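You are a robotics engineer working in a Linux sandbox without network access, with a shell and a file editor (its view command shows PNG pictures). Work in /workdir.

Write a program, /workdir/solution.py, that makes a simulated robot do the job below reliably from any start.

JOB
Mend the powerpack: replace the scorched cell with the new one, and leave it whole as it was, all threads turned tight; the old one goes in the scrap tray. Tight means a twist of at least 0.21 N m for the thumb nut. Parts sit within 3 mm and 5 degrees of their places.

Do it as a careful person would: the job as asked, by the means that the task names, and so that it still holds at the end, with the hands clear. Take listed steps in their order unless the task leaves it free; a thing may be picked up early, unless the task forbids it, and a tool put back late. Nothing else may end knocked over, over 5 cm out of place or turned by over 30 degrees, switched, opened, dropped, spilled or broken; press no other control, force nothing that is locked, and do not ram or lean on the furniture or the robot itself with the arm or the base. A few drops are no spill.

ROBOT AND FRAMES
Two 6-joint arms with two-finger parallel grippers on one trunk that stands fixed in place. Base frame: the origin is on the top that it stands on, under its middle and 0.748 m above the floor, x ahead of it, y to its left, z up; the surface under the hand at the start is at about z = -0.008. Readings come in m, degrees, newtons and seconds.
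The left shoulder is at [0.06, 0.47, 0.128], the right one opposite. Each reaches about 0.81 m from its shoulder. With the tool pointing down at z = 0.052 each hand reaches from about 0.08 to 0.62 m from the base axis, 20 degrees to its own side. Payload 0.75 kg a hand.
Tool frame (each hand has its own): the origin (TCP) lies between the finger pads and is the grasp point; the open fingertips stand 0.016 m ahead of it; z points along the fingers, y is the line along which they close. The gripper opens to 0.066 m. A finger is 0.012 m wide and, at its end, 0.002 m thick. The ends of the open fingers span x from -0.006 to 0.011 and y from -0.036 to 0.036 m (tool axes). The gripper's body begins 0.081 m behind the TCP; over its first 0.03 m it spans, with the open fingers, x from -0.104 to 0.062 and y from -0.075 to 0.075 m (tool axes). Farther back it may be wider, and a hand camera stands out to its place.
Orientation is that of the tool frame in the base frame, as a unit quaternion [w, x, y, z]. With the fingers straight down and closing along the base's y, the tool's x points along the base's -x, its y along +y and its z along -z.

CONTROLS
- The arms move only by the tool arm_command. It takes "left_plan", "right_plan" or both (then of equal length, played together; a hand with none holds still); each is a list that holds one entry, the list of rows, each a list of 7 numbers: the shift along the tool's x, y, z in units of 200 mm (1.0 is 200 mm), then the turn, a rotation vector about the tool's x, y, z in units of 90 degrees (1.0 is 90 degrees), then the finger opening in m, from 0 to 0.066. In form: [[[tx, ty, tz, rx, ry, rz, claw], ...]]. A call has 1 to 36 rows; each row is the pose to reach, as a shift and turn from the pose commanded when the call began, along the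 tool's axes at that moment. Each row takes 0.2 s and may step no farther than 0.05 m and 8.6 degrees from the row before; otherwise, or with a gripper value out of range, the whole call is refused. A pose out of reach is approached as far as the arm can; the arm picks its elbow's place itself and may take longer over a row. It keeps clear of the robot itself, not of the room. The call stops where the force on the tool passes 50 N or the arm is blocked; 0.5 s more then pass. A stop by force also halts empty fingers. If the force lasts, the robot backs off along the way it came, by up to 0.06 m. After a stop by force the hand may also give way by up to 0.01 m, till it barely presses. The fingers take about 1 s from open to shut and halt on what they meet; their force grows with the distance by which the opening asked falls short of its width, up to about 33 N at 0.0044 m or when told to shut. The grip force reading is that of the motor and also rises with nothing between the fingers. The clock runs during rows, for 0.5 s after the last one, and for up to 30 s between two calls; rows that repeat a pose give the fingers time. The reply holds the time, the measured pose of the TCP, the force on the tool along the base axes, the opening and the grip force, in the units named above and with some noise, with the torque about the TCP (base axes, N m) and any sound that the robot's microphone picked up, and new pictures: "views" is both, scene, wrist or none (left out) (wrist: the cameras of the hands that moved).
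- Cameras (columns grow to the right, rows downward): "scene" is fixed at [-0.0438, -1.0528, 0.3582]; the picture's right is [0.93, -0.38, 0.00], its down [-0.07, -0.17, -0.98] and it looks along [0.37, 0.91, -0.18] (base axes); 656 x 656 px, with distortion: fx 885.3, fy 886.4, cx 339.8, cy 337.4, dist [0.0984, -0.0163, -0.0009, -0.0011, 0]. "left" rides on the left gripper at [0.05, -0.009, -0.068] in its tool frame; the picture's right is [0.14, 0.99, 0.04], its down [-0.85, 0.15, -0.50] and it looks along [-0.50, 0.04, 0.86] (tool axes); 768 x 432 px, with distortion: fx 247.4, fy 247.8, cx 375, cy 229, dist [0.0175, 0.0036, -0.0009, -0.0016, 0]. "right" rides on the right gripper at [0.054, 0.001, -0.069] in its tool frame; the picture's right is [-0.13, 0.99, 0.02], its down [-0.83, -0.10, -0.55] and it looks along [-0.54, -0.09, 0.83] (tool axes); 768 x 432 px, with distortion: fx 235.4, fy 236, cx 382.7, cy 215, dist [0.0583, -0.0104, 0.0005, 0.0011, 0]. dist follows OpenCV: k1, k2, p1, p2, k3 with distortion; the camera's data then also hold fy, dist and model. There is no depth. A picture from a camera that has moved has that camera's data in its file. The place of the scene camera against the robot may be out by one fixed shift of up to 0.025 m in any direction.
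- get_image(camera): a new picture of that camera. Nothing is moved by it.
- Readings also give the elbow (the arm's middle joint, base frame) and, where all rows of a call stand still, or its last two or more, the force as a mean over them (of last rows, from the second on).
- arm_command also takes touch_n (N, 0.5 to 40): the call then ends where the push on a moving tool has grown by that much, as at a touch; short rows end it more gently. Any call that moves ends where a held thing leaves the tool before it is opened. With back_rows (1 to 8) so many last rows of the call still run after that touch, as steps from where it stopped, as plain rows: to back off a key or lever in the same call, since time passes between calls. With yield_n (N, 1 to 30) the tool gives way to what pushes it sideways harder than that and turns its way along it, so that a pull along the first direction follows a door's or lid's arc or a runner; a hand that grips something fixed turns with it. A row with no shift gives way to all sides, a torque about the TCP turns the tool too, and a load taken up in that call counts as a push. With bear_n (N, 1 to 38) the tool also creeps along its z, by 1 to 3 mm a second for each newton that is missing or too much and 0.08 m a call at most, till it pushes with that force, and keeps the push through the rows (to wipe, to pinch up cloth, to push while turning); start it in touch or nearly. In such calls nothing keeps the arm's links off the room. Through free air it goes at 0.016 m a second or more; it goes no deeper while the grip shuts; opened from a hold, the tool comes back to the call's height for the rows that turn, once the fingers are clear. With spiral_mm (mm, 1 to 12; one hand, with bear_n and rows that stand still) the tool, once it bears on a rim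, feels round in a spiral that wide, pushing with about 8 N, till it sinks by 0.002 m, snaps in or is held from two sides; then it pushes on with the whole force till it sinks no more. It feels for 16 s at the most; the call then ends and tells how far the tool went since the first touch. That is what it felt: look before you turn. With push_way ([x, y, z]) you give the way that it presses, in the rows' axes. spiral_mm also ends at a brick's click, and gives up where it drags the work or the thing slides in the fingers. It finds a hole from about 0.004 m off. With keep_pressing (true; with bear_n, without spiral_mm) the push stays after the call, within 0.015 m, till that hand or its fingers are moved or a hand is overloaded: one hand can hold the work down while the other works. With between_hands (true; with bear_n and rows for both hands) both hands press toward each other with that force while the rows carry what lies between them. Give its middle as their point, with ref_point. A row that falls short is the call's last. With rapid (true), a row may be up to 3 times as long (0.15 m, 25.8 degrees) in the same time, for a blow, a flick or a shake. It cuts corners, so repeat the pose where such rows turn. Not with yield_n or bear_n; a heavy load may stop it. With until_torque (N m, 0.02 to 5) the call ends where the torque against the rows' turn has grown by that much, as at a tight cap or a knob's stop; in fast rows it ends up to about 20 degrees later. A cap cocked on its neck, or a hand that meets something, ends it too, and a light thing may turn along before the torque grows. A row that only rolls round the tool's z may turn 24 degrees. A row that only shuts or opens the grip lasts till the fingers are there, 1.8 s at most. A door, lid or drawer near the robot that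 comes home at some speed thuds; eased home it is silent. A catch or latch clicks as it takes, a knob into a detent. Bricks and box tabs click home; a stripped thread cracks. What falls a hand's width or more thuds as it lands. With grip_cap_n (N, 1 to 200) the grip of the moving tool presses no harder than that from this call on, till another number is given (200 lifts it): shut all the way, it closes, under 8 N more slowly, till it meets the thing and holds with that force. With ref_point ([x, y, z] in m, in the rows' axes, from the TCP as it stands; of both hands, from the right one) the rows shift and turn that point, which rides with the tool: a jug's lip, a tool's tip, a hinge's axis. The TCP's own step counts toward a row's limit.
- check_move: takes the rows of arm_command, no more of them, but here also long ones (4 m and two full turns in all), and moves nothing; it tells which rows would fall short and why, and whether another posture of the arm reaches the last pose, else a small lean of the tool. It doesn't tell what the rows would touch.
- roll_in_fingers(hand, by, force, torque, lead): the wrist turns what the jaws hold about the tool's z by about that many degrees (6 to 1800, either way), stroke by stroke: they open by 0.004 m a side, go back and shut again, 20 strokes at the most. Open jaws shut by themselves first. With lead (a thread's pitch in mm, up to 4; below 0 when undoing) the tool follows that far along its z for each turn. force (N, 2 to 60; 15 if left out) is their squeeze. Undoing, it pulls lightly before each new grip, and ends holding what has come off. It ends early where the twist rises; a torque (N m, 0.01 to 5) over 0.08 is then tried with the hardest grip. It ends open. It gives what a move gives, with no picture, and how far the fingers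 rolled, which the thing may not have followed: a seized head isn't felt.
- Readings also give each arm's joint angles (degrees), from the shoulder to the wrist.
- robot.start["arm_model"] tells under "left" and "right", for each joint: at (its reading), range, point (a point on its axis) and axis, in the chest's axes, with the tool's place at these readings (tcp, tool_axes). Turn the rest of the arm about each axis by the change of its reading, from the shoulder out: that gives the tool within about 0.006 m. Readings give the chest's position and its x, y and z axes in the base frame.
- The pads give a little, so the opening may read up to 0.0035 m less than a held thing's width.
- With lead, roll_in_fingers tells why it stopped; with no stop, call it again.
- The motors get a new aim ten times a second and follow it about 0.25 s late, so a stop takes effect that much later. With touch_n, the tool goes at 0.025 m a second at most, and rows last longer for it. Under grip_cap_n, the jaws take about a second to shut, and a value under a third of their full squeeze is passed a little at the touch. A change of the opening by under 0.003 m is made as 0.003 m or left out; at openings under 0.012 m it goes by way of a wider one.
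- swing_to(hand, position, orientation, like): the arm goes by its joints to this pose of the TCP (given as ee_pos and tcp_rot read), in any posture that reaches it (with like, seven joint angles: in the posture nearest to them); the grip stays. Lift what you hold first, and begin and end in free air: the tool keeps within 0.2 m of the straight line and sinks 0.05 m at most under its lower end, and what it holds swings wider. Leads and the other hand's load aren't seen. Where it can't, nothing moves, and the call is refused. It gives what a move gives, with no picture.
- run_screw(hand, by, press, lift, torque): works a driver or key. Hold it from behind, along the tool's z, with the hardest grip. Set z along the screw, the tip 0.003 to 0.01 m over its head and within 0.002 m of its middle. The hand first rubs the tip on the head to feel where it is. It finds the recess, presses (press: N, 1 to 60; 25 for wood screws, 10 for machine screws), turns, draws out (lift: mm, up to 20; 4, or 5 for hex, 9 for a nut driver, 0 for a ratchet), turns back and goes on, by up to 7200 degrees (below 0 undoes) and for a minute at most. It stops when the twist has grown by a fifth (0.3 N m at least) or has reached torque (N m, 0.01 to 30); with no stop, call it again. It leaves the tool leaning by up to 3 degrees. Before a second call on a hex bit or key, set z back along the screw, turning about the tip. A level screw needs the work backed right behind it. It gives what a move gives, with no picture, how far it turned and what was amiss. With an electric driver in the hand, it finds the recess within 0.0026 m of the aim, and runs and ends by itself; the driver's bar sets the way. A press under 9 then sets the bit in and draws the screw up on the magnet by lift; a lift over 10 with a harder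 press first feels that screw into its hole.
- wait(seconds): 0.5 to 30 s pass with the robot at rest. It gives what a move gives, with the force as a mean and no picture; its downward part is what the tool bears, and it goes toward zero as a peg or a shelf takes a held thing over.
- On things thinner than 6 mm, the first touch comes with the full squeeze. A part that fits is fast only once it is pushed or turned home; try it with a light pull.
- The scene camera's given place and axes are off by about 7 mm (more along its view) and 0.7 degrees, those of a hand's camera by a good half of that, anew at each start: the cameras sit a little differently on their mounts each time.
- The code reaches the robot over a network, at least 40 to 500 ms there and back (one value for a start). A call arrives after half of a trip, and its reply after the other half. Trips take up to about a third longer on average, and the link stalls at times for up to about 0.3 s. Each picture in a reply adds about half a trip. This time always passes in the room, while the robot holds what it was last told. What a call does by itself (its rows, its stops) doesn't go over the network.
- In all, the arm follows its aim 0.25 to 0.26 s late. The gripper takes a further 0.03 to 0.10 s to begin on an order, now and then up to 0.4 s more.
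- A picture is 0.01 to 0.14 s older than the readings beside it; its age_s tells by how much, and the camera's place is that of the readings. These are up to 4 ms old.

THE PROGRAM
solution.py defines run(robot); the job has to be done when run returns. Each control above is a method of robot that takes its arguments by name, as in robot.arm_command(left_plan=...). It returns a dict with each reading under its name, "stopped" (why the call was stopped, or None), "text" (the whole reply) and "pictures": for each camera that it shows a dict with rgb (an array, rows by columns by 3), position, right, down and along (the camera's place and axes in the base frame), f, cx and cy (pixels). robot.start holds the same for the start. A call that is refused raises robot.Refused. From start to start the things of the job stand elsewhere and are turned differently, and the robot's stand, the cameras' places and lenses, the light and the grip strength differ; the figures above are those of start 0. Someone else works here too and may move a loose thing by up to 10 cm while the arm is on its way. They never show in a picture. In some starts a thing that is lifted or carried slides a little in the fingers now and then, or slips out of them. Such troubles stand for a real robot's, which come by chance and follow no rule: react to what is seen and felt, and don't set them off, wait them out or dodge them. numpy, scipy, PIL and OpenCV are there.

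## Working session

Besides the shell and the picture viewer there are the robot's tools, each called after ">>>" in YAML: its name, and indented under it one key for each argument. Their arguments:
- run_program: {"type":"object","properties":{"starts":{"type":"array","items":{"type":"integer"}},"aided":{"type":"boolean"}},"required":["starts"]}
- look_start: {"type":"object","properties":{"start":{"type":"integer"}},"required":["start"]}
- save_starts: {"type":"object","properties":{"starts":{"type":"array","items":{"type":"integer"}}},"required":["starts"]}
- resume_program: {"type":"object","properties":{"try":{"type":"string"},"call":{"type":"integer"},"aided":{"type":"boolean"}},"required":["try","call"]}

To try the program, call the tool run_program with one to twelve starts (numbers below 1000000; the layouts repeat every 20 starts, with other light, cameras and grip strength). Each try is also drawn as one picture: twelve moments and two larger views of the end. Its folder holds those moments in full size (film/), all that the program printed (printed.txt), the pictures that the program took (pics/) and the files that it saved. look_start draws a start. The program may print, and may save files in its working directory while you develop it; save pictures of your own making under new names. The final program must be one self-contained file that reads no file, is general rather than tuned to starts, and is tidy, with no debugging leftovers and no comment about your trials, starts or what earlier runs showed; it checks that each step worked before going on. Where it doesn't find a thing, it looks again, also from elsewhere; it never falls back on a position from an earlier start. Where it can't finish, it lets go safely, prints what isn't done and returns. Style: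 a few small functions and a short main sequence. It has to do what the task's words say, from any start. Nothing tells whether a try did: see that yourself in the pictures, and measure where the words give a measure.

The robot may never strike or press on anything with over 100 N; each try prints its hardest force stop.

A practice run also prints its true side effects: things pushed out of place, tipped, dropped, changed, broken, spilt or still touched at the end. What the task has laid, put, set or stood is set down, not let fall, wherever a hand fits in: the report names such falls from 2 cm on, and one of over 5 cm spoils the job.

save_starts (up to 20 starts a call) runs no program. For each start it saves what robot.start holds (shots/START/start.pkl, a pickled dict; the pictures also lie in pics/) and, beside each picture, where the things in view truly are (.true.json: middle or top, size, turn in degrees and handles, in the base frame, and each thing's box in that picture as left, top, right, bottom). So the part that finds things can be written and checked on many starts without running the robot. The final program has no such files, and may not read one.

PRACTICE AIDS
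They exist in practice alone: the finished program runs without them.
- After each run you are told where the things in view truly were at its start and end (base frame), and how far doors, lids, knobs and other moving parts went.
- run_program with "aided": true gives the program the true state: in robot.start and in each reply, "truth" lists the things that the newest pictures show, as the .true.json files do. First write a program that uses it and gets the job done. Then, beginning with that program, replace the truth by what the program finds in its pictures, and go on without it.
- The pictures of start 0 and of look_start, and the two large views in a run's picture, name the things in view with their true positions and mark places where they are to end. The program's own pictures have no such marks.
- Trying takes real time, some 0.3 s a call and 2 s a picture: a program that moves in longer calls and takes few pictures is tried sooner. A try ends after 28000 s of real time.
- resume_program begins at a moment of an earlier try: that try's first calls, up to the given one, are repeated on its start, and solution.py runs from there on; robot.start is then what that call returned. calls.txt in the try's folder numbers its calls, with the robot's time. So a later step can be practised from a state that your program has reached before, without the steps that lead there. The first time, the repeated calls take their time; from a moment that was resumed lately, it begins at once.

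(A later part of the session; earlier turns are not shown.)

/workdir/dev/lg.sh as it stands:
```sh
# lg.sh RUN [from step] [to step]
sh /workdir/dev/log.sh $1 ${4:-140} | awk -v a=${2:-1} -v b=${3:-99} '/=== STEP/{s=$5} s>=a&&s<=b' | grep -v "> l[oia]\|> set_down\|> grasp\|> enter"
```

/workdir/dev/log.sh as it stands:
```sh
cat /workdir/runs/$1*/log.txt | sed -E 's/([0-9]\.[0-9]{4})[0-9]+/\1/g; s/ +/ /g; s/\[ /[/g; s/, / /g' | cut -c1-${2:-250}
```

>>> run_program:
  starts: [200,204,206,207,216,219,209,211]
  aided: true

```text
start 200: the program ran to its end; ended at 1857 s after 703 calls; force stops 0; side effects: none; picture: runs/073_start200/film.png
truly, at the start (base frame, m): powerpack base middle [0.36, 0.121, 0.056], turned -78.0 degrees; cell middle [0.404, -0.053, 0.024], turned 66.0 degrees; pack hood middle [0.36, 0.121, 0.051], turned -78.0 degrees; carrying handle middle [0.36, 0.121, 0.118], turned -78.0 degrees; thumb nut middle [0.341, 0.207, 0.117], turned -78.0 degrees; thumb nut middle [0.379, 0.035, 0.117], turned -78.0 degrees; pack scrap top [0.503, -0.176, -0.005], turned -84.0 degrees; mug middle [0.134, -0.137, 0.039], turned 141.0 degrees; scrap tray middle [0.503, -0.176, 0.006], turned -84.0 degrees; leaflet middle [0.62, 0.21, 0.118], turned -72.0 degrees
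truly, at the end (base frame, m): powerpack base middle [0.359, 0.119, 0.056], turned -78.0 degrees; pack hood middle [0.358, 0.12, 0.051], turned -78.0 degrees; carrying handle middle [0.358, 0.119, 0.118], turned -78.0 degrees; thumb nut middle [0.34, 0.205, 0.117], turned -73.0 degrees; thumb nut middle [0.378, 0.033, 0.117], turned -84.0 degrees; scorched cell middle [0.505, -0.173, 0.028], turned -24.0 degrees; pack scrap top [0.504, -0.176, -0.005], turned -84.0 degrees; mug middle [0.134, -0.137, 0.039], turned 141.0 degrees
take off board: stopped in row 6 (left hand): the held thing left the tool; the commanded pose is now the measured one
take off board: the board lies in its seat
put on hood: the hood has moved

start 204: the program ran to its end; ended at 1813 s after 659 calls; force stops 0; side effects: none; picture: runs/073_start204/film.png
truly, at the start (base frame, m): powerpack base middle [0.278, 0.263, 0.057], turned -46.0 degrees; cell middle [0.297, 0.119, 0.025], turned 135.0 degrees; pack hood middle [0.278, 0.263, 0.051], turned -46.0 degrees; carrying handle middle [0.278, 0.263, 0.117], turned -46.0 degrees; thumb nut middle [0.218, 0.325, 0.117], turned 148.0 degrees; thumb nut middle [0.338, 0.2, 0.116], turned -46.0 degrees; pack scrap top [0.229, -0.027, -0.003], turned 1.0 degrees
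truly, at the end (base frame, m): powerpack base middle [0.278, 0.263, 0.057], turned -46.0 degrees; pack hood middle [0.279, 0.263, 0.051], turned -46.0 degrees; carrying handle middle [0.279, 0.263, 0.117], turned -46.0 degrees; thumb nut middle [0.218, 0.325, 0.116], turned -48.0 degrees; thumb nut middle [0.338, 0.2, 0.116], turned 131.0 degrees; scorched cell middle [0.229, -0.033, 0.029], turned -79.0 degrees; pack scrap top [0.229, -0.027, -0.003], turned 1.0 degrees

start 206: the program ran to its end; ended at 1982 s after 770 calls; force stops 0; side effects: none; picture: runs/073_start206/film.png
truly, at the start (base frame, m): powerpack base middle [0.205, 0.097, 0.063], turned -30.0 degrees; cell middle [0.061, -0.053, 0.03], turned 154.0 degrees; pack hood middle [0.205, 0.097, 0.057], turned -30.0 degrees; carrying handle middle [0.205, 0.097, 0.124], turned -30.0 degrees; thumb nut middle [0.128, 0.14, 0.125], turned 70.0 degrees; thumb nut middle [0.282, 0.053, 0.123], turned -30.0 degrees; pack scrap top [0.184, -0.071, 0.001], turned 141.0 degrees; leaflet middle [0.444, 0.046, 0.123], turned -89.0 degrees; scrap tray middle [0.184, -0.071, 0.012], turned 141.0 degrees
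truly, at the end (base frame, m): powerpack base middle [0.2, 0.093, 0.063], turned -29.0 degrees; pack hood middle [0.201, 0.094, 0.057], turned -30.0 degrees; carrying handle middle [0.201, 0.093, 0.124], turned -30.0 degrees; thumb nut middle [0.123, 0.137, 0.123], turned -74.0 degrees; thumb nut middle [0.277, 0.05, 0.123], turned 163.0 degrees; scorched cell middle [0.183, -0.071, 0.034], turned -79.0 degrees; pack scrap top [0.184, -0.071, 0.001], turned 141.0 degrees

start 207: the program ran to its end; ended at 2133 s after 741 calls; force stops 0; side effects: none; picture: runs/073_start207/film.png
truly, at the start (base frame, m): powerpack base middle [0.162, 0.022, 0.061], turned -114.0 degrees; cell middle [0.318, 0.108, 0.029], turned -150.0 degrees; pack hood middle [0.162, 0.022, 0.056], turned -114.0 degrees; carrying handle middle [0.162, 0.022, 0.122], turned -114.0 degrees; thumb nut middle [0.198, 0.101, 0.123], turned -108.0 degrees; thumb nut middle [0.126, -0.058, 0.122], turned 68.0 degrees; pack scrap top [0.324, -0.158, 0.001], turned -97.0 degrees; leaflet middle [0.501, 0.13, 0.122], turned -101.0 degrees; scrap tray middle [0.324, -0.158, 0.011], turned -97.0 degrees; mug middle [-0.049, -0.189, 0.044], turned -112.0 degrees
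truly, at the end (base frame, m): powerpack base middle [0.162, 0.02, 0.061], turned -114.0 degrees; pack hood middle [0.161, 0.02, 0.056], turned -115.0 degrees; carrying handle middle [0.162, 0.02, 0.122], turned -115.0 degrees; thumb nut middle [0.198, 0.099, 0.121], turned -112.0 degrees; thumb nut middle [0.126, -0.06, 0.121], turned 52.0 degrees; scorched cell middle [0.33, -0.155, 0.033], turned -98.0 degrees; pack scrap top [0.324, -0.158, 0.001], turned -97.0 degrees; scrap tray middle [0.324, -0.158, 0.011], turned -97.0 degrees; leaflet middle [0.501, 0.13, 0.122], turned -101.0 degrees
put on nut: the fingers have slid along the nut

start 216: the program ran to its end; ended at 2043 s after 720 calls; force stops 0; side effects: none; picture: runs/073_start216/film.png
truly, at the start (base frame, m): powerpack base middle [0.328, 0.003, 0.057], turned -135.0 degrees; cell middle [0.157, -0.241, 0.025], turned -138.0 degrees; pack hood middle [0.328, 0.003, 0.052], turned -135.0 degrees; carrying handle middle [0.328, 0.003, 0.119], turned -135.0 degrees; thumb nut middle [0.391, 0.066, 0.12], turned 166.0 degrees; thumb nut middle [0.265, -0.06, 0.12], turned -171.0 degrees; pack scrap top [0.388, -0.176, -0.005], turned -103.0 degrees; scrap tray middle [0.388, -0.176, 0.006], turned -103.0 degrees; leaflet middle [0.605, -0.048, 0.118], turned -93.0 degrees; mug middle [0.006, -0.263, 0.039], turned -175.0 degrees
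truly, at the end (base frame, m): powerpack base middle [0.331, 0.004, 0.057], turned -135.0 degrees; pack hood middle [0.331, 0.005, 0.052], turned -135.0 degrees; carrying handle middle [0.331, 0.005, 0.119], turned -135.0 degrees; thumb nut middle [0.394, 0.066, 0.119], turned 90.0 degrees; thumb nut middle [0.267, -0.059, 0.119], turned 160.0 degrees; scorched cell middle [0.388, -0.176, 0.028], turned 146.0 degrees; pack scrap top [0.389, -0.174, -0.005], turned -103.0 degrees; scrap tray middle [0.389, -0.174, 0.006], turned -103.0 degrees; mug middle [0.006, -0.263, 0.039], turned -175.0 degrees

start 219: the program ran to its end; ended at 1668 s after 680 calls; force stops 0; side effects: none; picture: runs/073_start219/film.png
truly, at the start (base frame, m): powerpack base middle [0.405, 0.089, 0.063], turned -130.0 degrees; cell middle [0.295, 0.086, 0.032], turned 145.0 degrees; pack hood middle [0.405, 0.089, 0.058], turned -130.0 degrees; carrying handle middle [0.405, 0.089, 0.123], turned -130.0 degrees; thumb nut middle [0.46, 0.155, 0.125], turned -138.0 degrees; thumb nut middle [0.35, 0.022, 0.124], turned 157.0 degrees; pack scrap top [0.403, -0.188, 0.004], turned -65.0 degrees; scrap tray middle [0.403, -0.188, 0.015], turned -65.0 degrees; leaflet middle [0.624, -0.061, 0.14], turned -94.0 degrees; mug middle [0.095, -0.23, 0.047], turned 149.0 degrees
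truly, at the end (base frame, m): powerpack base middle [0.406, 0.088, 0.063], turned -129.0 degrees; pack hood middle [0.406, 0.089, 0.058], turned -129.0 degrees; carrying handle middle [0.406, 0.089, 0.123], turned -129.0 degrees; thumb nut middle [0.461, 0.155, 0.123], turned -72.0 degrees; thumb nut middle [0.351, 0.021, 0.123], turned -137.0 degrees; scorched cell middle [0.408, -0.182, 0.036], turned 83.0 degrees; pack scrap top [0.403, -0.188, 0.004], turned -65.0 degrees; mug middle [0.095, -0.23, 0.047], turned 149.0 degrees; scrap tray middle [0.403, -0.188, 0.015], turned -65.0 degrees

start 209: the program ran to its end; ended at 2142 s after 813 calls; force stops 0; side effects: none; picture: runs/073_start209/film.png
truly, at the start (base frame, m): powerpack base middle [0.363, 0.071, 0.065], turned -145.0 degrees; cell middle [0.201, 0.047, 0.032], turned 156.0 degrees; pack hood middle [0.363, 0.071, 0.06], turned -145.0 degrees; carrying handle middle [0.363, 0.071, 0.127], turned -145.0 degrees; thumb nut middle [0.436, 0.122, 0.128], turned 170.0 degrees; thumb nut middle [0.291, 0.02, 0.126], turned -145.0 degrees; pack scrap top [0.404, -0.156, 0.004], turned -121.0 degrees; scrap tray middle [0.404, -0.156, 0.015], turned -121.0 degrees; mug middle [0.043, -0.214, 0.047], turned -131.0 degrees; leaflet middle [0.604, 0.111, 0.141], turned -87.0 degrees
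truly, at the end (base frame, m): powerpack base middle [0.362, 0.069, 0.065], turned -145.0 degrees; pack hood middle [0.362, 0.07, 0.06], turned -145.0 degrees; carrying handle middle [0.362, 0.07, 0.127], turned -145.0 degrees; thumb nut middle [0.435, 0.12, 0.126], turned -14.0 degrees; thumb nut middle [0.289, 0.019, 0.126], turned 53.0 degrees; scorched cell middle [0.408, -0.152, 0.036], turned -53.0 degrees; pack scrap top [0.405, -0.154, 0.004], turned -121.0 degrees; scrap tray middle [0.405, -0.154, 0.015], turned -121.0 degrees
put on pad: the pad does not slip into place

start 211: the program ran to its end; ended at 1820 s after 716 calls; force stops 0; side effects: none; picture: runs/073_start211/film.png
truly, at the start (base frame, m): powerpack base middle [0.173, 0.128, 0.054], turned -126.0 degrees; cell middle [0.236, -0.13, 0.023], turned 9.0 degrees; pack hood middle [0.173, 0.128, 0.049], turned -126.0 degrees; carrying handle middle [0.173, 0.128, 0.112], turned -126.0 degrees; thumb nut middle [0.223, 0.195, 0.113], turned 4.0 degrees; thumb nut middle [0.124, 0.061, 0.111], turned -126.0 degrees; pack scrap top [0.299, -0.233, -0.004], turned -91.0 degrees; scrap tray middle [0.299, -0.233, 0.007], turned -91.0 degrees; leaflet middle [0.484, 0.096, 0.116], turned -101.0 degrees
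truly, at the end (base frame, m): powerpack base middle [0.173, 0.129, 0.054], turned -127.0 degrees; pack hood middle [0.172, 0.129, 0.049], turned -127.0 degrees; carrying handle middle [0.172, 0.13, 0.112], turned -127.0 degrees; thumb nut middle [0.223, 0.195, 0.111], turned 37.0 degrees; thumb nut middle [0.122, 0.063, 0.111], turned -74.0 degrees; scorched cell middle [0.302, -0.223, 0.027], turned 85.0 degrees; pack scrap top [0.299, -0.233, -0.004], turned -91.0 degrees; scrap tray middle [0.299, -0.233, 0.007], turned -91.0 degrees
take off bar: stopped in row 9 (left hand): the held thing left the tool; the commanded pose is now the measured one
```

```bash
cd /workdir; python dev/sum.py 073; sh dev/lg.sh 073_start209 12 13 150 | head -100; sh dev/lg.sh 073_start207 16 18 150 | grep -B8 -A12 SAID
```

```text
## 073_start200
[64 p29] 1 bring_pack_into_reach t159 LOW{'pack': 0.61}
[80 p32] 2 take_off nut t232 tq 0.05
[118 p36] 3 take_off nut t368 tq 0.06
[198 p48] 6 take_off board t616 LOW{'board': 0.0} [208 p50] stopped in row 6 (left hand): the held thing left the tool; the commanded pose is now the measured one [216 p53] the board lies in its seat seek1
[265 p65] 9 scrap_old_cell t802 LOW{'old cell': 0.46} x0.2..4.0 z6.3..8.1 p-24.4..0.4
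[317 p78] 10 fit_new_cell t937 LOW{'cell': 0.5} x2.5..3.6 z4.2..8.4 p-25.0..1.3
[445 p109] 14 put_on hood t1253 x2.9..2.9 z7.9..11.7 p-0.2..-0.0 [452 p112] the hood has moved
[507 p126] 16 put_on nut t1404 tq 0.06 0.13 0.32 0.42 free-626 max0.08
[594 p134] 17 put_on nut t1600 tq 0.03 0.08 0.31 0.4 free-626 max0.11
[703 p145]  END t1856 cpu282
## 073_start204
[83 p32] 2 take_off nut t260 tq 0.1
[119 p36] 3 take_off nut t401 tq 0.12
[249 p60] 9 scrap_old_cell t798 LOW{'old cell': 0.53}
[449 p110] 16 put_on nut t1298 tq 0.1 0.15 0.38 0.44 free-821 max0.11
[546 p118] 17 put_on nut t1531 tq 0.1 0.14 0.35 0.43 free-822 max0.13
[659 p129]  END t1813 cpu234
## 073_start206
[79 p32] 2 take_off nut t233 tq 0.1
[122 p36] 3 take_off nut t383 tq 0.08
[280 p69] 10 fit_new_cell t848 x2.3..4.2 z5.1..7.6 p-32.9..-0.3
[443 p107] 15 put_on handle t1260 pecks3 wig0
[484 p116] 16 put_on nut t1357 tq 0.12 0.19 0.27 0.47 free-1147 max0.1 pecks5 wig0
[638 p128] 17 put_on nut t1693 tq 0.04 0.32 0.3 0.43 free-1153 max0.09
[770 p139]  END t1982 cpu284
## 073_start207
[82 p32] 2 take_off nut t263 tq 0.0
[120 p36] 3 take_off nut t409 tq 0.03
[160 p40] 4 take_off handle t564 x3.0..4.4 z7.0..13.5 p-0.1..0.1
[250 p60] 9 scrap_old_cell t831 LOW{'old cell': 0.43, 'tray': 0.44} x-1.5..2.3 z2.1..7.2 p-23.6..-0.1 seek1
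[455 p117] 15 put_on handle t1418 pecks2 wig0 x3.6..3.7 z4.0..4.6 p-1.4..-0.4
[483 p125] 16 put_on nut t1492 tq 0.05 0.04 0.22 0.44 free-1000 max0.1
[596 p133] 17 put_on nut t1764 tq 0.04 0.05 0.24 0.44 free-1002 max0.11 x2.6..2.9 z9.1..12.1 p-1.8..-0.1 [641 p141] the fingers have slid along the nut
[741 p146]  END t2132 cpu276
## 073_start209
[81 p32] 2 take_off nut t246 tq 0.03
[124 p36] 3 take_off nut t404 tq 0.06
[313 p73] 10 fit_new_cell t971 x2.0..2.4 z4.3..4.8 p-0.7..-0.0
[372 p86] 12 put_on pad t1119 pecks5 wig0 [437 p104] the pad does not slip into place
[494 p117] 13 put_on board t1388 pecks4 wig0
[540 p127] 14 put_on hood t1495 pecks2 wig0
[609 p142] 16 put_on nut t1668 tq 0.06 0.16 0.38 0.47 free-811 max0.1
[707 p150] 17 put_on nut t1888 tq 0.04 0.01 0.15 0.42 free-805 max0.1
[813 p161]  END t2142 cpu254
## 073_start211
[66 p30] 2 take_off nut t188 tq 0.0 x-1.3..-1.1 z10.8..14.0 p-2.8..0.6
[103 p34] 3 take_off nut t320 tq 0.05
[143 p38] 4 take_off handle t458 x2.6..2.9 z8.7..12.3 p-0.1..-0.1
[218 p54] 8 take_off bar t661 [237 p58] stopped in row 9 (left hand): the held thing left the tool; the commanded pose is now the measured one seek1
[263 p66] 9 scrap_old_cell t796 LOW{'pack': 0.5} x1.6..4.8 z7.3..8.6 p-24.3..0.1
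[317 p79] 10 fit_new_cell t931 LOW{'pack': 0.59} x-0.3..2.6 z4.2..6.8 p-24.3..0.6
[371 p89] 11 put_on bar t1078 LOW{'pack': 0.57}
[395 p96] 12 put_on pad t1132 pecks2 wig0
[509 p125] 16 put_on nut t1394 tq 0.05 0.1 0.27 0.41 free-947 max0.08
[609 p133] 17 put_on nut t1594 tq 0.04 0.04 0.19 0.43 free-947 max0.07
[716 p142]  END t1820 cpu270
## 073_start216
[79 p32] 2 take_off nut t242 tq 0.05
[120 p36] 3 take_off nut t389 LOW{'nut': 0.54} tq 0.06
[249 p60] 9 scrap_old_cell t788 LOW{'old cell': 0.43}
[478 p118] 16 put_on nut t1392 tq 0.01 0.15 0.23 0.48 free-684 max0.09 seek1
[580 p133] 17 put_on nut t1685 tq 0.08 0.16 0.35 0.48 free-849 max0.09
[720 p148]  END t2043 cpu296
## 073_start219
[64 p29] 1 bring_pack_into_reach t154 LOW{'pack': 0.61}
[78 p32] 2 take_off nut t220 tq 0.0
[114 p36] 3 take_off nut t347 tq 0.03
[153 p40] 4 take_off handle t480 LOW{'handle': 0.54}
[433 p107] 15 put_on handle t1155 pecks2 wig0
[461 p115] 16 put_on nut t1216 tq 0.08 0.19 0.31 0.39 free-937 max0.07
[562 p123] 17 put_on nut t1416 tq 0.07 0.18 0.35 0.42 free-936 max0.09
[680 p134]  END t1668 cpu245
[372 p86] === STEP 12 put_on pad t1119 cpu186
[375 p87] match pack 0.94 c1.00 d [-0. 0. 0. 0. 0.1 0. ] err[-4.7 -6.2 0.4] tilt0 
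[377 p88] match pad 0.98 c1.00 d [0.1 -0. 0. -0. 0.1 0. ] err[-2.8 -6.8 2.2] tilt0 
[379 p89] match pad 0.97 c1.00 d [0.1 0. 0. 0. 0.1 0. ] err[-2.9 -6.8 2. ] tilt0 
[380 p89] settle [-0.4 0.3 -0. 0.1 -0.1 -0.1]
[382 p89] dip [0.6 -0. 0.1 0.1 0.2 -0.1] lag0.09
[383 p89] set_claw gap 0.0353
[384 p90] match pad 0.97 c1.00 d [0.3 -0.3 -0.3 -0. 0.2 0. ] err[-2.5 -8.1 1.9] tilt0 
[384 p90] match pad 0.95 c1.00 d [0.2 -0. -0. 0. 0.1 0. ] err[-2.3 -8.1 1.8] tilt0 
[386 p91] match pad 0.97 c1.00 d [0. -0. -0.3 -0.1 0.1 0.1] err[-3.3 -7.4 2.6] tilt8 
[386 p91] check_load x3.6 z8.3 pitch0.2
[388 p92] match pad 0.97 c1.00 d [0. -0. -0. -0. -0. 0.1] err[-5.1 -8.4 2.6] tilt0 
[388 p92] check_load x3.6 z8.3 pitch0.2
[391 p92] settle [0.2 0.4 -0. -0.2 0.2 0.1]
[392 p92] dip [-0.1 -0.4 -0. -0.2 0.3 0.1] lag0.71
[393 p93] match pad 0.97 c1.00 d [0. 0. 0.1 -0. -0.4 0.1] err[-4.8 -8.7 2.6] tilt0 
[393 p93] check_load x3.6 z8.3 pitch0.6
[395 p93] settle [-0.5 0.2 -0. 0.1 0.5 0.1]
[396 p93] dip [-0.2 -0.2 0.2 0.1 0.5 0.1] lag0.79
[397 p94] match pad 0.97 c1.00 d [0. 0. 0. -0. -0.2 0.1] err[-4.7 -8.5 2.7] tilt0 
[397 p94] check_load x3.6 z8.3 pitch0.9
[398 p94] settle [0.2 0.2 -0. -0.2 -0. -0. ]
[399 p94] dip [1.2 -1.8 -0.4 -0.1 -0.1 0. ] lag0.37
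[400 p95] match pad 0.97 c1.00 d [0. 0. 0. -0. -0.1 0.1] err[-4.8 -9.1 2.3] tilt0 
[400 p95] check_load x3.6 z8.2 pitch1.0
[402 p95] settle [-0.1 0. -0. -0.1 -0.2 -0. ]
[403 p95] dip [0.4 -0. 0.3 -0.1 -0.1 -0.1] lag0.78
[404 p96] match pad 0.97 c1.00 d [0. 0. 0. -0. -0.2 0.2] err[-4.2 -8.9 3. ] tilt0 
[404 p96] check_load x3.6 z8.2 pitch1.2
[405 p96] settle [0.6 -0. -0. 0.3 0.3 -0.3]
[406 p96] dip [1.4 -1.2 0.1 -0.2 -0. -0.3] lag1.05
[407 p97] match pad 0.97 c1.00 d [0. 0. 0. -0. -0.2 0.2] err[-4.5 -8.3 2.8] tilt0 
[407 p97] check_load x3.6 z8.2 pitch1.4
[409 p97] settle [-0.2 0.4 -0. 0.1 0.2 -0.1]
[410 p97] dip [-0. -0.5 0.1 0.1 0.3 -0.1] lag0.68
[411 p98] match pad 0.97 c1.00 d [0. 0. 0. -0. -0.1 0.2] err[-5. -8.5 2.9] tilt0 
[411 p98] check_load x3.6 z8.1 pitch1.5
[413 p98] settle [-0.3 -0.1 -0. -0.4 0.4 -0.2]
[414 p98] dip [-0.2 -0.3 -0. -0.4 0.5 -0.2] lag0.76
[415 p99] match pad 0.96 c1.00 d [0. 0. 0. 0. -0.6 0.2] err[-4.5 -8.2 2.7] tilt0 
[415 p99] check_load x3.6 z8.1 pitch2.1
[418 p99] settle [0.2 -0.3 0. -0.7 0.4 0.3]
[419 p99] dip [0.3 -0.3 0.4 -0.8 0.4 0.3] lag0.90
[420 p100] match pad 0.97 c1.00 d [0. 0. 0.1 0. -1. 0.2] err[-4.1 -8. 3.3] tilt0 
[420 p100] check_load x3.7 z8.0 pitch3.0
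[421 p100] settle [0. -0.3 0. 0.1 -0.1 -0.2]
[422 p100] dip [0.2 -0.8 -0.4 0. -0. -0.2] lag0.78
[423 p101] match pad 0.96 c1.00 d [0. 0. -0. -0. -0.1 0.2] err[-4.8 -8.6 2.3] tilt0 
[423 p101] check_load x3.6 z8.0 pitch3.1
[425 p101] settle [-0.1 0.3 0. -0.4 0.3 -0.3]
[426 p101] dip [0.1 0.3 0.2 -0.4 0.3 -0.3] lag0.87
[427 p102] match pad 0.96 c1.00 d [0. 0. 0.1 -0. -0.5 0.2] err[-4.1 -8.2 3.1] tilt0 
[427 p102] check_load x3.7 z8.0 pitch3.6
[428 p102] settle [0.2 0.3 0. 0.2 0. 0.1]
[429 p102] dip [0.9 0.4 0. 0.1 -0. 0.1] lag0.85
[430 p103] match pad 0.96 c1.00 d [0. -0. 0. -0. 0. 0.2] err[-4.2 -8. 2.7] tilt0 
[430 p103] check_load x3.6 z7.9 pitch3.6
[435 p103] settle [-0.3 -0.2 0. -0.2 0.4 -0. ]
[436 p103] dip [-0.4 0.6 0.1 -0. 0.3 -0. ] lag0.98
[437 p104] match pad 0.97 c1.00 d [0. 0. 0. -0. -0.2 0.2] err[-3.9 -8.5 2.9] tilt0 
[437 p104] check_load x3.6 z7.9 pitch3.9
[437 p104] TROUBLE in enter the pad does not slip into place
[437 p104] SAID put on pad: the pad does not slip into place
[438 p104] slide [0.1 -0.4 -4. 0.3 0.3 -0.2] lag-2.15
[439 p105] match pad 0.95 c1.00 d [0. -0. 0. -0. 0. 0.2] err[-3.8 -7.8 2.4] tilt0 
[439 p105] check_load x3.6 z7.9 pitch3.8
[439 p105] spot [200. 220. 1.7 -0. -0. -0. ]
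[441 p106] match pad 0.96 c1.00 d [0. -0. -0. -0.1 0. 0.2] err[-2.7 -7.6 3. ] tilt8 
[441 p106] check_load x3.6 z7.9 pitch3.8
[443 p106] dip [1.5 -1.2 0.5 -0.1 0.1 0.2] lag1.13
[447 p107] match pack 0.94 c1.00 d [0. -0. 0. -0. 0.1 0. ] err[-4.8 -6. 0.5] tilt0 
[449 p108] match pad 0.98 c1.00 d [0.1 -0. 0. -0. 0.1 -0. ] err[-2.7 -7. 2.2] tilt0 
[451 p109] match pad 0.97 c1.00 d [0.1 0. 0. 0. 0.1 0. ] err[-2.5 -6.6 2. ] tilt0 
[456 p109] settle [-0.3 0.1 0. -0.4 0.3 0.3]
[459 p109] dip [-0.1 -0.8 -0.2 -0.6 0.4 0.2] lag0.24
[460 p109] set_claw gap 0.0353
[461 p110] match pad 0.97 c1.00 d [0. -1.4 -0.2 0. 0.2 -0. ] err[-2.4 -8. 1.9] tilt0 
[461 p110] match pad 0.95 c1.00 d [0.2 0. -0. 0. 0.1 0. ] err[-2.2 -8. 1.8] tilt0 
[463 p111] match pad 0.97 c1.00 d [0. -0. -0.2 0.1 0.2 -0.3] err[-2.6 -7.9 2.5] tilt7 
[463 p111] check_load x2.4 z8.0 pitch0.4
[465 p112] match pad 0.97 c1.00 d [0. 0. -0. 0.1 -0. -0.2] err[-4.7 -8. 2.3] tilt0 
[465 p112] check_load x2.4 z8.0 pitch0.4
[467 p112] settle [-0.3 -0.1 -0. -0.1 0.2 -0.1]
[468 p112] dip [-0.2 -0.4 0.3 0.1 0.3 -0.2] lag0.62
[469 p113] match pad 0.97 c1.00 d [0. 0. 0. 0.1 0. -0.2] err[-4.1 -8.7 3. ] tilt1 
[469 p113] check_load x2.4 z8.0 pitch0.4
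[472 p113] settle [0. -0. -0. -0.3 -0.2 -0. ]
[473 p113] dip [0.2 -0.3 0.2 -0.2 -0. -0. ] lag0.68
[474 p114] match pad 0.97 c1.00 d [0. 0. 0. 0.1 -0.1 -0.2] err[-4.4 -8.5 2.9] tilt0 
[474 p114] check_load x2.4 z7.9 pitch0.4
[478 p114] settle [-0.5 -0. -0. -0.5 0.4 0.1]
[479 p114] dip [0. 0.1 0.1 -0.3 0.3 -0. ] lag0.75
[480 p115] match pad 0.97 c1.00 d [0. 0. 0. 0.1 -0.3 -0.1] err[-4. -8.6 2.9] tilt1 
[480 p115] check_load x2.4 z7.9 pitch0.8
[482 p115] settle [-0.2 -0.1 -0. -0.1 -0.3 -0.1]
[483 p115] dip [-0.4 -0.1 0.3 0.1 -0.1 -0.1] lag0.73
[484 p116] match pad 0.97 c1.00 d [0. 0. 0. 0.1 0.1 -0.1] err[-4.3 -7.9 3.1] tilt0 
[484 p116] check_load x2.4 z7.9 pitch0.6
[489 p116] settle [-0.3 0.3 -0. 0.1 0.7 0. ]
[490 p116] dip [-0.6 -0.3 -7.8 0.6 1.1 0.1] lag0.05
[624 p139] stroke -315 tq 0.03 free 1117 [117.4 -31.7 142.5 119.1] gap 0.0256 lag[-0. -0.3]
[628 p140] match pack 0.71 c0.61 d [-0. -0. 0. -0. 0. -0.] err[-5.3 -4.4 -0.4] tilt0 
[631 p141] match nut 0.76 c1.00 d [0.4 -0.1 6.7 -0.1 0. 15. ] err[-6.4 -4.1 2.3] tilt0 
[634 p141] settle [0.5 -0.1 -0. -0.2 0.4 0. ]
[637 p141] dip [0.2 0.6 -4. 0.4 0.4 -0. ] lag-0.35
[638 p141] set_claw gap 0.0256
[639 p141] stroke -1117 tq 0.06 free 802 [117.2 -31.3 130.7 119.5] gap 0.0256 lag[-2.1 -0.5]
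[641 p141] stroke -802 tq 0.02 free 487 [117.2 -31. 130.2 119.3] gap 0.0256 lag[-2.2 -0.2]
[641 p141] SAID put on nut: the fingers have slid along the nut
[645 p142] match pack 0.71 c0.61 d [0. -0. 0. -0. 0. 0.] err[-6.1 -4.6 -0.4] tilt0 
[648 p143] match nut 0.75 c1.00 d [0.9 -0.4 5.5 -0.1 -0. 15. ] err[-5.8 -4.1 2.2] tilt0 
[655 p143] settle [-2.1 -0.2 -0. -0.5 0.7 0. ]
[657 p143] dip [-1. -2. -1. -0.7 0.6 -0. ] lag-0.34
[658 p143] set_claw gap 0.0256
[659 p143] stroke -487 tq 0.05 free 171 [115.4 -32.7 132.8 119.6] gap 0.0256 lag[-2.2 -0.5]
[661 p143] stroke -171 tq 0.05 free 0 [116.4 -31.8 133.6 -96.8] gap 0.0256 lag[-1.7 -0.2]
[662 p143] stroke -18 tq 0.03 free -18 [116.7 -31.8 133.6 -114.7] gap 0.0256 lag[-1.8 -0.4]
[663 p143] stroke -18 tq 0.07 free -36 [116.7 -31.8 133.6 -132.9] gap 0.0256 lag[-1.9 -0.2]
[664 p143] stroke -18 tq 0.05 free -54 [116.7 -32.1 133.6 -150.9] gap 0.0256 lag[-1.9 -0.1]
[665 p143] stroke -18 tq 0.06 free -72 [116.7 -32.2 133.6 -168.9] gap 0.0256 lag[-1.9 -0.2]
[666 p143] stroke -18 tq 0.04 free -90 [116.3 -32.3 133.6 173.2] gap 0.0256 lag[-1.9 -0.4]
```

>>> run_program:
  starts: [201,202,203,205,208,210,212,217]
  aided: true

```text
start 201: the program ran to its end; ended at 1974 s after 776 calls; force stops 0; side effects: none; picture: runs/074_start201/film.png
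truly, at the start (base frame, m): powerpack base middle [0.177, 0.019, 0.059], turned -90.0 degrees; cell middle [0.354, -0.132, 0.026], turned -136.0 degrees; pack hood middle [0.177, 0.019, 0.053], turned -90.0 degrees; carrying handle middle [0.177, 0.019, 0.122], turned -90.0 degrees; thumb nut middle [0.176, 0.11, 0.123], turned -88.0 degrees; thumb nut middle [0.177, -0.072, 0.122], turned 115.0 degrees; pack scrap top [0.336, 0.028, -0.004], turned -36.0 degrees; scrap tray middle [0.336, 0.028, 0.006], turned -36.0 degrees; leaflet middle [0.562, 0.119, 0.135], turned -80.0 degrees; mug middle [0.096, -0.243, 0.04], turned 159.0 degrees
truly, at the end (base frame, m): powerpack base middle [0.176, 0.019, 0.059], turned -89.0 degrees; pack hood middle [0.176, 0.02, 0.053], turned -89.0 degrees; carrying handle middle [0.176, 0.019, 0.122], turned -89.0 degrees; thumb nut middle [0.175, 0.11, 0.122], turned 137.0 degrees; thumb nut middle [0.177, -0.072, 0.122], turned -2.0 degrees; scorched cell middle [0.336, 0.026, 0.029], turned -55.0 degrees; pack scrap top [0.336, 0.028, -0.004], turned -36.0 degrees; mug middle [0.096, -0.243, 0.04], turned 159.0 degrees

start 202: the program ran to its end; ended at 1643 s after 670 calls; force stops 0; side effects: none; picture: runs/074_start202/film.png
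truly, at the start (base frame, m): powerpack base middle [0.257, 0.17, 0.059], turned -61.0 degrees; cell middle [0.174, 0.049, 0.026], turned -28.0 degrees; pack hood middle [0.257, 0.17, 0.054], turned -61.0 degrees; carrying handle middle [0.257, 0.17, 0.121], turned -61.0 degrees; thumb nut middle [0.214, 0.249, 0.122], turned 93.0 degrees; thumb nut middle [0.301, 0.092, 0.121], turned -61.0 degrees; pack scrap top [0.386, -0.036, -0.003], turned -27.0 degrees
truly, at the end (base frame, m): powerpack base middle [0.253, 0.172, 0.059], turned -61.0 degrees; pack hood middle [0.253, 0.172, 0.054], turned -62.0 degrees; carrying handle middle [0.253, 0.171, 0.121], turned -62.0 degrees; thumb nut middle [0.211, 0.251, 0.121], turned 29.0 degrees; thumb nut middle [0.296, 0.093, 0.121], turned -111.0 degrees; scorched cell middle [0.387, -0.036, 0.03], turned 111.0 degrees; pack scrap top [0.386, -0.036, -0.003], turned -27.0 degrees; mug middle [0.039, -0.244, 0.041], turned -134.0 degrees

start 203: the program ran to its end; ended at 2020 s after 748 calls; force stops 0; side effects: none; picture: runs/074_start203/film.png
truly, at the start (base frame, m): powerpack base middle [0.294, 0.137, 0.058], turned -103.0 degrees; cell middle [0.22, -0.336, 0.024], turned 164.0 degrees; pack hood middle [0.294, 0.137, 0.052], turned -103.0 degrees; carrying handle middle [0.294, 0.137, 0.121], turned -103.0 degrees; thumb nut middle [0.314, 0.227, 0.121], turned -103.0 degrees; thumb nut middle [0.273, 0.048, 0.121], turned -126.0 degrees; pack scrap top [0.322, -0.155, -0.006], turned 146.0 degrees; leaflet middle [0.521, 0.004, 0.123], turned -84.0 degrees
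truly, at the end (base frame, m): powerpack base middle [0.287, 0.138, 0.058], turned -103.0 degrees; pack hood middle [0.286, 0.138, 0.052], turned -103.0 degrees; carrying handle middle [0.287, 0.138, 0.121], turned -103.0 degrees; thumb nut middle [0.308, 0.227, 0.121], turned 44.0 degrees; thumb nut middle [0.266, 0.049, 0.121], turned 23.0 degrees; scorched cell middle [0.326, -0.148, 0.028], turned -61.0 degrees; pack scrap top [0.322, -0.155, -0.006], turned 146.0 degrees; scrap tray middle [0.322, -0.155, 0.005], turned 146.0 degrees

start 205: the program ran to its end; ended at 1908 s after 781 calls; force stops 0; side effects: none; picture: runs/074_start205/film.png
truly, at the start (base frame, m): powerpack base middle [0.187, 0.163, 0.063], turned -20.0 degrees; cell middle [0.219, -0.055, 0.03], turned 176.0 degrees; pack hood middle [0.187, 0.163, 0.058], turned -20.0 degrees; carrying handle middle [0.187, 0.163, 0.127], turned -20.0 degrees; thumb nut middle [0.102, 0.195, 0.126], turned -20.0 degrees; thumb nut middle [0.273, 0.131, 0.128], turned -80.0 degrees; pack scrap top [0.33, -0.115, 0.0], turned 12.0 degrees
truly, at the end (base frame, m): powerpack base middle [0.19, 0.169, 0.063], turned -24.0 degrees; pack hood middle [0.189, 0.169, 0.058], turned -24.0 degrees; carrying handle middle [0.191, 0.169, 0.127], turned -24.0 degrees; thumb nut middle [0.107, 0.205, 0.126], turned -112.0 degrees; thumb nut middle [0.274, 0.132, 0.126], turned -176.0 degrees; scorched cell middle [0.327, -0.11, 0.034], turned -20.0 degrees; pack scrap top [0.33, -0.115, 0.0], turned 12.0 degrees

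start 208: the program ran to its end; ended at 1642 s after 624 calls; force stops 0; side effects: none; picture: runs/074_start208/film.png
truly, at the start (base frame, m): powerpack base middle [0.308, 0.099, 0.063], turned -65.0 degrees; cell middle [0.202, -0.23, 0.028], turned 117.0 degrees; pack hood middle [0.308, 0.099, 0.057], turned -65.0 degrees; carrying handle middle [0.308, 0.099, 0.128], turned -65.0 degrees; thumb nut middle [0.269, 0.184, 0.128], turned -139.0 degrees; thumb nut middle [0.348, 0.013, 0.129], turned -85.0 degrees; pack scrap top [0.141, 0.039, -0.003], turned 92.0 degrees; leaflet middle [0.506, 0.027, 0.118], turned -92.0 degrees; scrap tray middle [0.141, 0.039, 0.008], turned 92.0 degrees
truly, at the end (base frame, m): powerpack base middle [0.309, 0.097, 0.063], turned -65.0 degrees; pack hood middle [0.31, 0.098, 0.057], turned -65.0 degrees; carrying handle middle [0.31, 0.097, 0.128], turned -65.0 degrees; thumb nut middle [0.27, 0.183, 0.128], turned -86.0 degrees; thumb nut middle [0.349, 0.012, 0.128], turned -1.0 degrees; scorched cell middle [0.142, 0.035, 0.032], turned 86.0 degrees; pack scrap top [0.141, 0.038, -0.003], turned 92.0 degrees

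start 210: the program ran to its end; ended at 2111 s after 780 calls; force stops 0; side effects: none; picture: runs/074_start210/film.png
truly, at the start (base frame, m): powerpack base middle [0.252, 0.075, 0.067], turned -140.0 degrees; cell middle [0.209, -0.116, 0.032], turned 169.0 degrees; pack hood middle [0.252, 0.075, 0.061], turned -140.0 degrees; carrying handle middle [0.252, 0.075, 0.132], turned -140.0 degrees; thumb nut middle [0.324, 0.136, 0.132], turned -140.0 degrees; thumb nut middle [0.179, 0.014, 0.132], turned -140.0 degrees; pack scrap top [0.22, -0.213, 0.001], turned -92.0 degrees; leaflet middle [0.468, 0.008, 0.125], turned -97.0 degrees; scrap tray middle [0.22, -0.213, 0.012], turned -92.0 degrees
truly, at the end (base frame, m): powerpack base middle [0.253, 0.074, 0.067], turned -141.0 degrees; pack hood middle [0.253, 0.075, 0.061], turned -141.0 degrees; carrying handle middle [0.252, 0.074, 0.132], turned -141.0 degrees; thumb nut middle [0.327, 0.133, 0.132], turned -54.0 degrees; thumb nut middle [0.179, 0.015, 0.132], turned 16.0 degrees; scorched cell middle [0.225, -0.208, 0.036], turned 30.0 degrees; pack scrap top [0.22, -0.213, 0.001], turned -92.0 degrees; scrap tray middle [0.22, -0.213, 0.012], turned -92.0 degrees

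start 212: the program ran to its end; ended at 1910 s after 752 calls; force stops 0; side effects: none; picture: runs/074_start212/film.png
truly, at the start (base frame, m): powerpack base middle [0.292, 0.136, 0.059], turned -10.0 degrees; pack hood middle [0.292, 0.136, 0.053], turned -10.0 degrees; carrying handle middle [0.292, 0.136, 0.124], turned -10.0 degrees; thumb nut middle [0.2, 0.152, 0.123], turned -10.0 degrees; thumb nut middle [0.384, 0.12, 0.123], turned -10.0 degrees; pack scrap top [0.265, -0.021, -0.006], turned 93.0 degrees
truly, at the end (base frame, m): powerpack base middle [0.29, 0.143, 0.059], turned -12.0 degrees; pack hood middle [0.29, 0.144, 0.053], turned -12.0 degrees; carrying handle middle [0.291, 0.143, 0.124], turned -11.0 degrees; thumb nut middle [0.199, 0.162, 0.123], turned 156.0 degrees; thumb nut middle [0.382, 0.124, 0.123], turned 169.0 degrees; scorched cell middle [0.268, -0.027, 0.029], turned 113.0 degrees; pack scrap top [0.265, -0.022, -0.006], turned 93.0 degrees
put on nut: the nut does not slip into place

start 217: the program ran to its end; ended at 1817 s after 681 calls; force stops 0; side effects: none; picture: runs/074_start217/film.png
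truly, at the start (base frame, m): powerpack base middle [0.316, -0.011, 0.06], turned -98.0 degrees; cell middle [0.073, -0.294, 0.025], turned 7.0 degrees; pack hood middle [0.316, -0.011, 0.054], turned -98.0 degrees; carrying handle middle [0.316, -0.011, 0.126], turned -98.0 degrees; thumb nut middle [0.328, 0.083, 0.127], turned 132.0 degrees; thumb nut middle [0.303, -0.104, 0.125], turned -98.0 degrees; pack scrap top [0.177, -0.03, -0.006], turned 123.0 degrees; scrap tray middle [0.177, -0.03, 0.005], turned 123.0 degrees; leaflet middle [0.579, -0.003, 0.121], turned -96.0 degrees; mug middle [-0.016, -0.24, 0.038], turned 174.0 degrees
truly, at the end (base frame, m): powerpack base middle [0.319, -0.008, 0.06], turned -98.0 degrees; pack hood middle [0.318, -0.008, 0.054], turned -98.0 degrees; carrying handle middle [0.318, -0.008, 0.126], turned -98.0 degrees; thumb nut middle [0.331, 0.086, 0.125], turned -111.0 degrees; thumb nut middle [0.306, -0.102, 0.125], turned 12.0 degrees; scorched cell middle [0.175, -0.038, 0.029], turned -76.0 degrees; pack scrap top [0.177, -0.03, -0.006], turned 123.0 degrees
put on nut: the fingers missed the nut
```

```bash
cd /workdir; python dev/sum.py 074 | cut -c1-220 | head -120
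```

```text
## 074_start201
[79 p32] 2 take_off nut t227 tq 0.09
[118 p36] 3 take_off nut t364 LOW{'nut': 0.45} tq 0.16
[279 p69] 10 fit_new_cell t821 LOW{'cell': 0.5} x2.3..8.7 z5.6..13.4 p-22.1..0.1
[385 p93] 13 put_on board t1077 seek1
[513 p122] 16 put_on nut t1418 tq 0.19 0.2 0.33 0.45 free-1109 max0.12 pecks2 wig0
[644 p131] 17 put_on nut t1684 tq 0.08 0.11 0.15 0.47 free-1109 max0.12
[758 p139] 18 put_pack_back t1919 LOW{'pack': 0.61}
[776 p142]  END t1974 cpu344
## 074_start202
[66 p30] 2 take_off nut t190 tq 0.06
[105 p34] 3 take_off nut t332 tq 0.11
[229 p58] 9 scrap_old_cell t681 LOW{'old cell': 0.51}
[276 p71] 10 fit_new_cell t800 x3.2..3.9 z3.8..4.3 p-0.1..0.2
[310 p77] 11 put_on bar t882 x1.8..1.9 z7.8..12.8 p-0.5..0.1
[412 p105] 15 put_on handle t1108 pecks3 wig0
[448 p114] 16 put_on nut t1186 tq 0.04 0.07 0.28 0.45 free-1052 max0.1
[555 p122] 17 put_on nut t1400 tq 0.07 0.1 0.26 0.47 free-1054 max0.1
[670 p131]  END t1643 cpu252
## 074_start203
[67 p30] 2 take_off nut t195 tq 0.05
[105 p34] 3 take_off nut t337 tq 0.01
[236 p58] 9 scrap_old_cell t733 LOW{'old cell': 0.48, 'tray': 0.4} seek1
[457 p118] 14 put_on hood t1349 pecks4 wig0
[510 p128] 15 put_on handle t1473 LOW{'handle': 0.54}
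[542 p135] 16 put_on nut t1551 tq 0.01 0.05 0.16 0.46 free-823 max0.1
[637 p143] 17 put_on nut t1760 tq 0.04 0.05 0.22 0.49 free-871 max0.11
[748 p152]  END t2020 cpu298
## 074_start205
[67 p30] 2 take_off nut t198 LOW{'nut': 0.46} tq 0.04
[106 p34] 3 take_off nut t341 tq 0.05
[240 p58] 9 scrap_old_cell t734 LOW{'old cell': 0.47}
[287 p71] 10 fit_new_cell t859 x2.7..3.6 z10.1..11.2 p-1.2..0.2
[407 p98] 14 put_on hood t1138 pecks4 wig0
[451 p108] 15 put_on handle t1239 LOW{'handle': 0.54}
[475 p115] 16 put_on nut t1294 tq 0.08 0.11 0.25 0.53 free-2334 max0.12
[664 p123] 17 put_on nut t1647 tq 0.04 0.09 0.23 0.46 free-1072 max0.13
[781 p132]  END t1908 cpu277
## 074_start208
[64 p29] 1 bring_pack_into_reach t153 LOW{'pack': 0.6}
[82 p32] 2 take_off nut t235 tq 0.07
[119 p36] 3 take_off nut t367 tq 0.07
[158 p40] 4 take_off handle t503 x3.6..4.9 z7.8..11.3 p0.0..0.3
[175 p44] 5 take_off hood t547 x3.2..3.2 z7.1..12.0 p-0.3..-0.2
[242 p60] 9 scrap_old_cell t730 LOW{'pack': 0.55, 'old cell': 0.47, 'tray': 0.5} seek1
[282 p73] 10 fit_new_cell t840 LOW{'pack': 0.58, 'cell': 0.45}
[328 p83] 11 put_on bar t962 LOW{'pack': 0.6}
[400 p104] 14 put_on hood t1127 x2.7..2.7 z7.5..13.5 p-0.0..0.3
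[452 p118] 16 put_on nut t1247 tq 0.11 0.11 0.34 0.47 free-557 max0.12
[533 p126] 17 put_on nut t1424 tq 0.04 0.12 0.3 0.44 free-555 max0.09
[624 p137]  END t1642 cpu308
## 074_start210
[78 p32] 2 take_off nut t234 LOW{'nut': 0.0} tq 0.07
[115 p36] 3 take_off nut t372 tq 0.06
[247 p60] 9 scrap_old_cell t778 LOW{'pack': 0.61, 'old cell': 0.5}
[301 p73] 10 fit_new_cell t937 LOW{'cell': 0.42}
[354 p83] 11 put_on bar t1094 LOW{'pack': 0.6}
[433 p104] 14 put_on hood t1293 pecks3 wig0
[473 p113] 15 put_on handle t1388 pecks9 wig0
[533 p128] 16 put_on nut t1520 tq 0.03 0.14 0.34 0.51 free-888 max0.09
[632 p136] 17 put_on nut t1736 LOW{'stud': 0.59} tq 0.02 0.11 0.29 0.44 free-888 max0.09 seek1
[780 p155]  END t2111 cpu328
## 074_start212
[67 p30] 2 take_off nut t198 tq 0.11 x0.2..0.5 z10.8..11.2 p0.5..0.7
[111 p34] 3 take_off nut t354 tq 0.14
[246 p58] 9 scrap_old_cell t746 LOW{'old cell': 0.52} x4.2..4.2 z4.9..5.0 p0.9..0.9
[320 p77] 11 put_on bar t952 pecks3 wig0
[357 p86] 12 put_on pad t1039 pecks5 wig0
[479 p118] 16 put_on nut t1308 tq 0.05 0.24 0.31 0.4 free-824 max0.11
[572 p126] 17 put_on nut t1506 tq 0.05 0.17 0.34 0.36 free-830 max0.11 [646 p143] the nut does not slip into place
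[752 p154]  END t1910 cpu296
## 074_start217
[79 p32] 2 take_off nut t224 LOW{'nut': 0.46} tq 0.12 x-1.2..-0.9 z10.7..11.1 p0.6..0.8
[117 p36] 3 take_off nut t357 tq 0.08
[253 p60] 9 scrap_old_cell t743 LOW{'old cell': 0.43, 'tray': 0.47} seek1
[485 p118] 16 put_on nut t1312 tq 0.11 0.06 0.19 0.45 free-504 max0.11
[565 p126] 17 put_on nut t1495 LOW{'nut': 0.0} tq 0.02 0.1 0.23 0.41 free-508 max0.11 [611 p138] the fingers missed the nut seek1
[681 p143]  END t1817 cpu318
```

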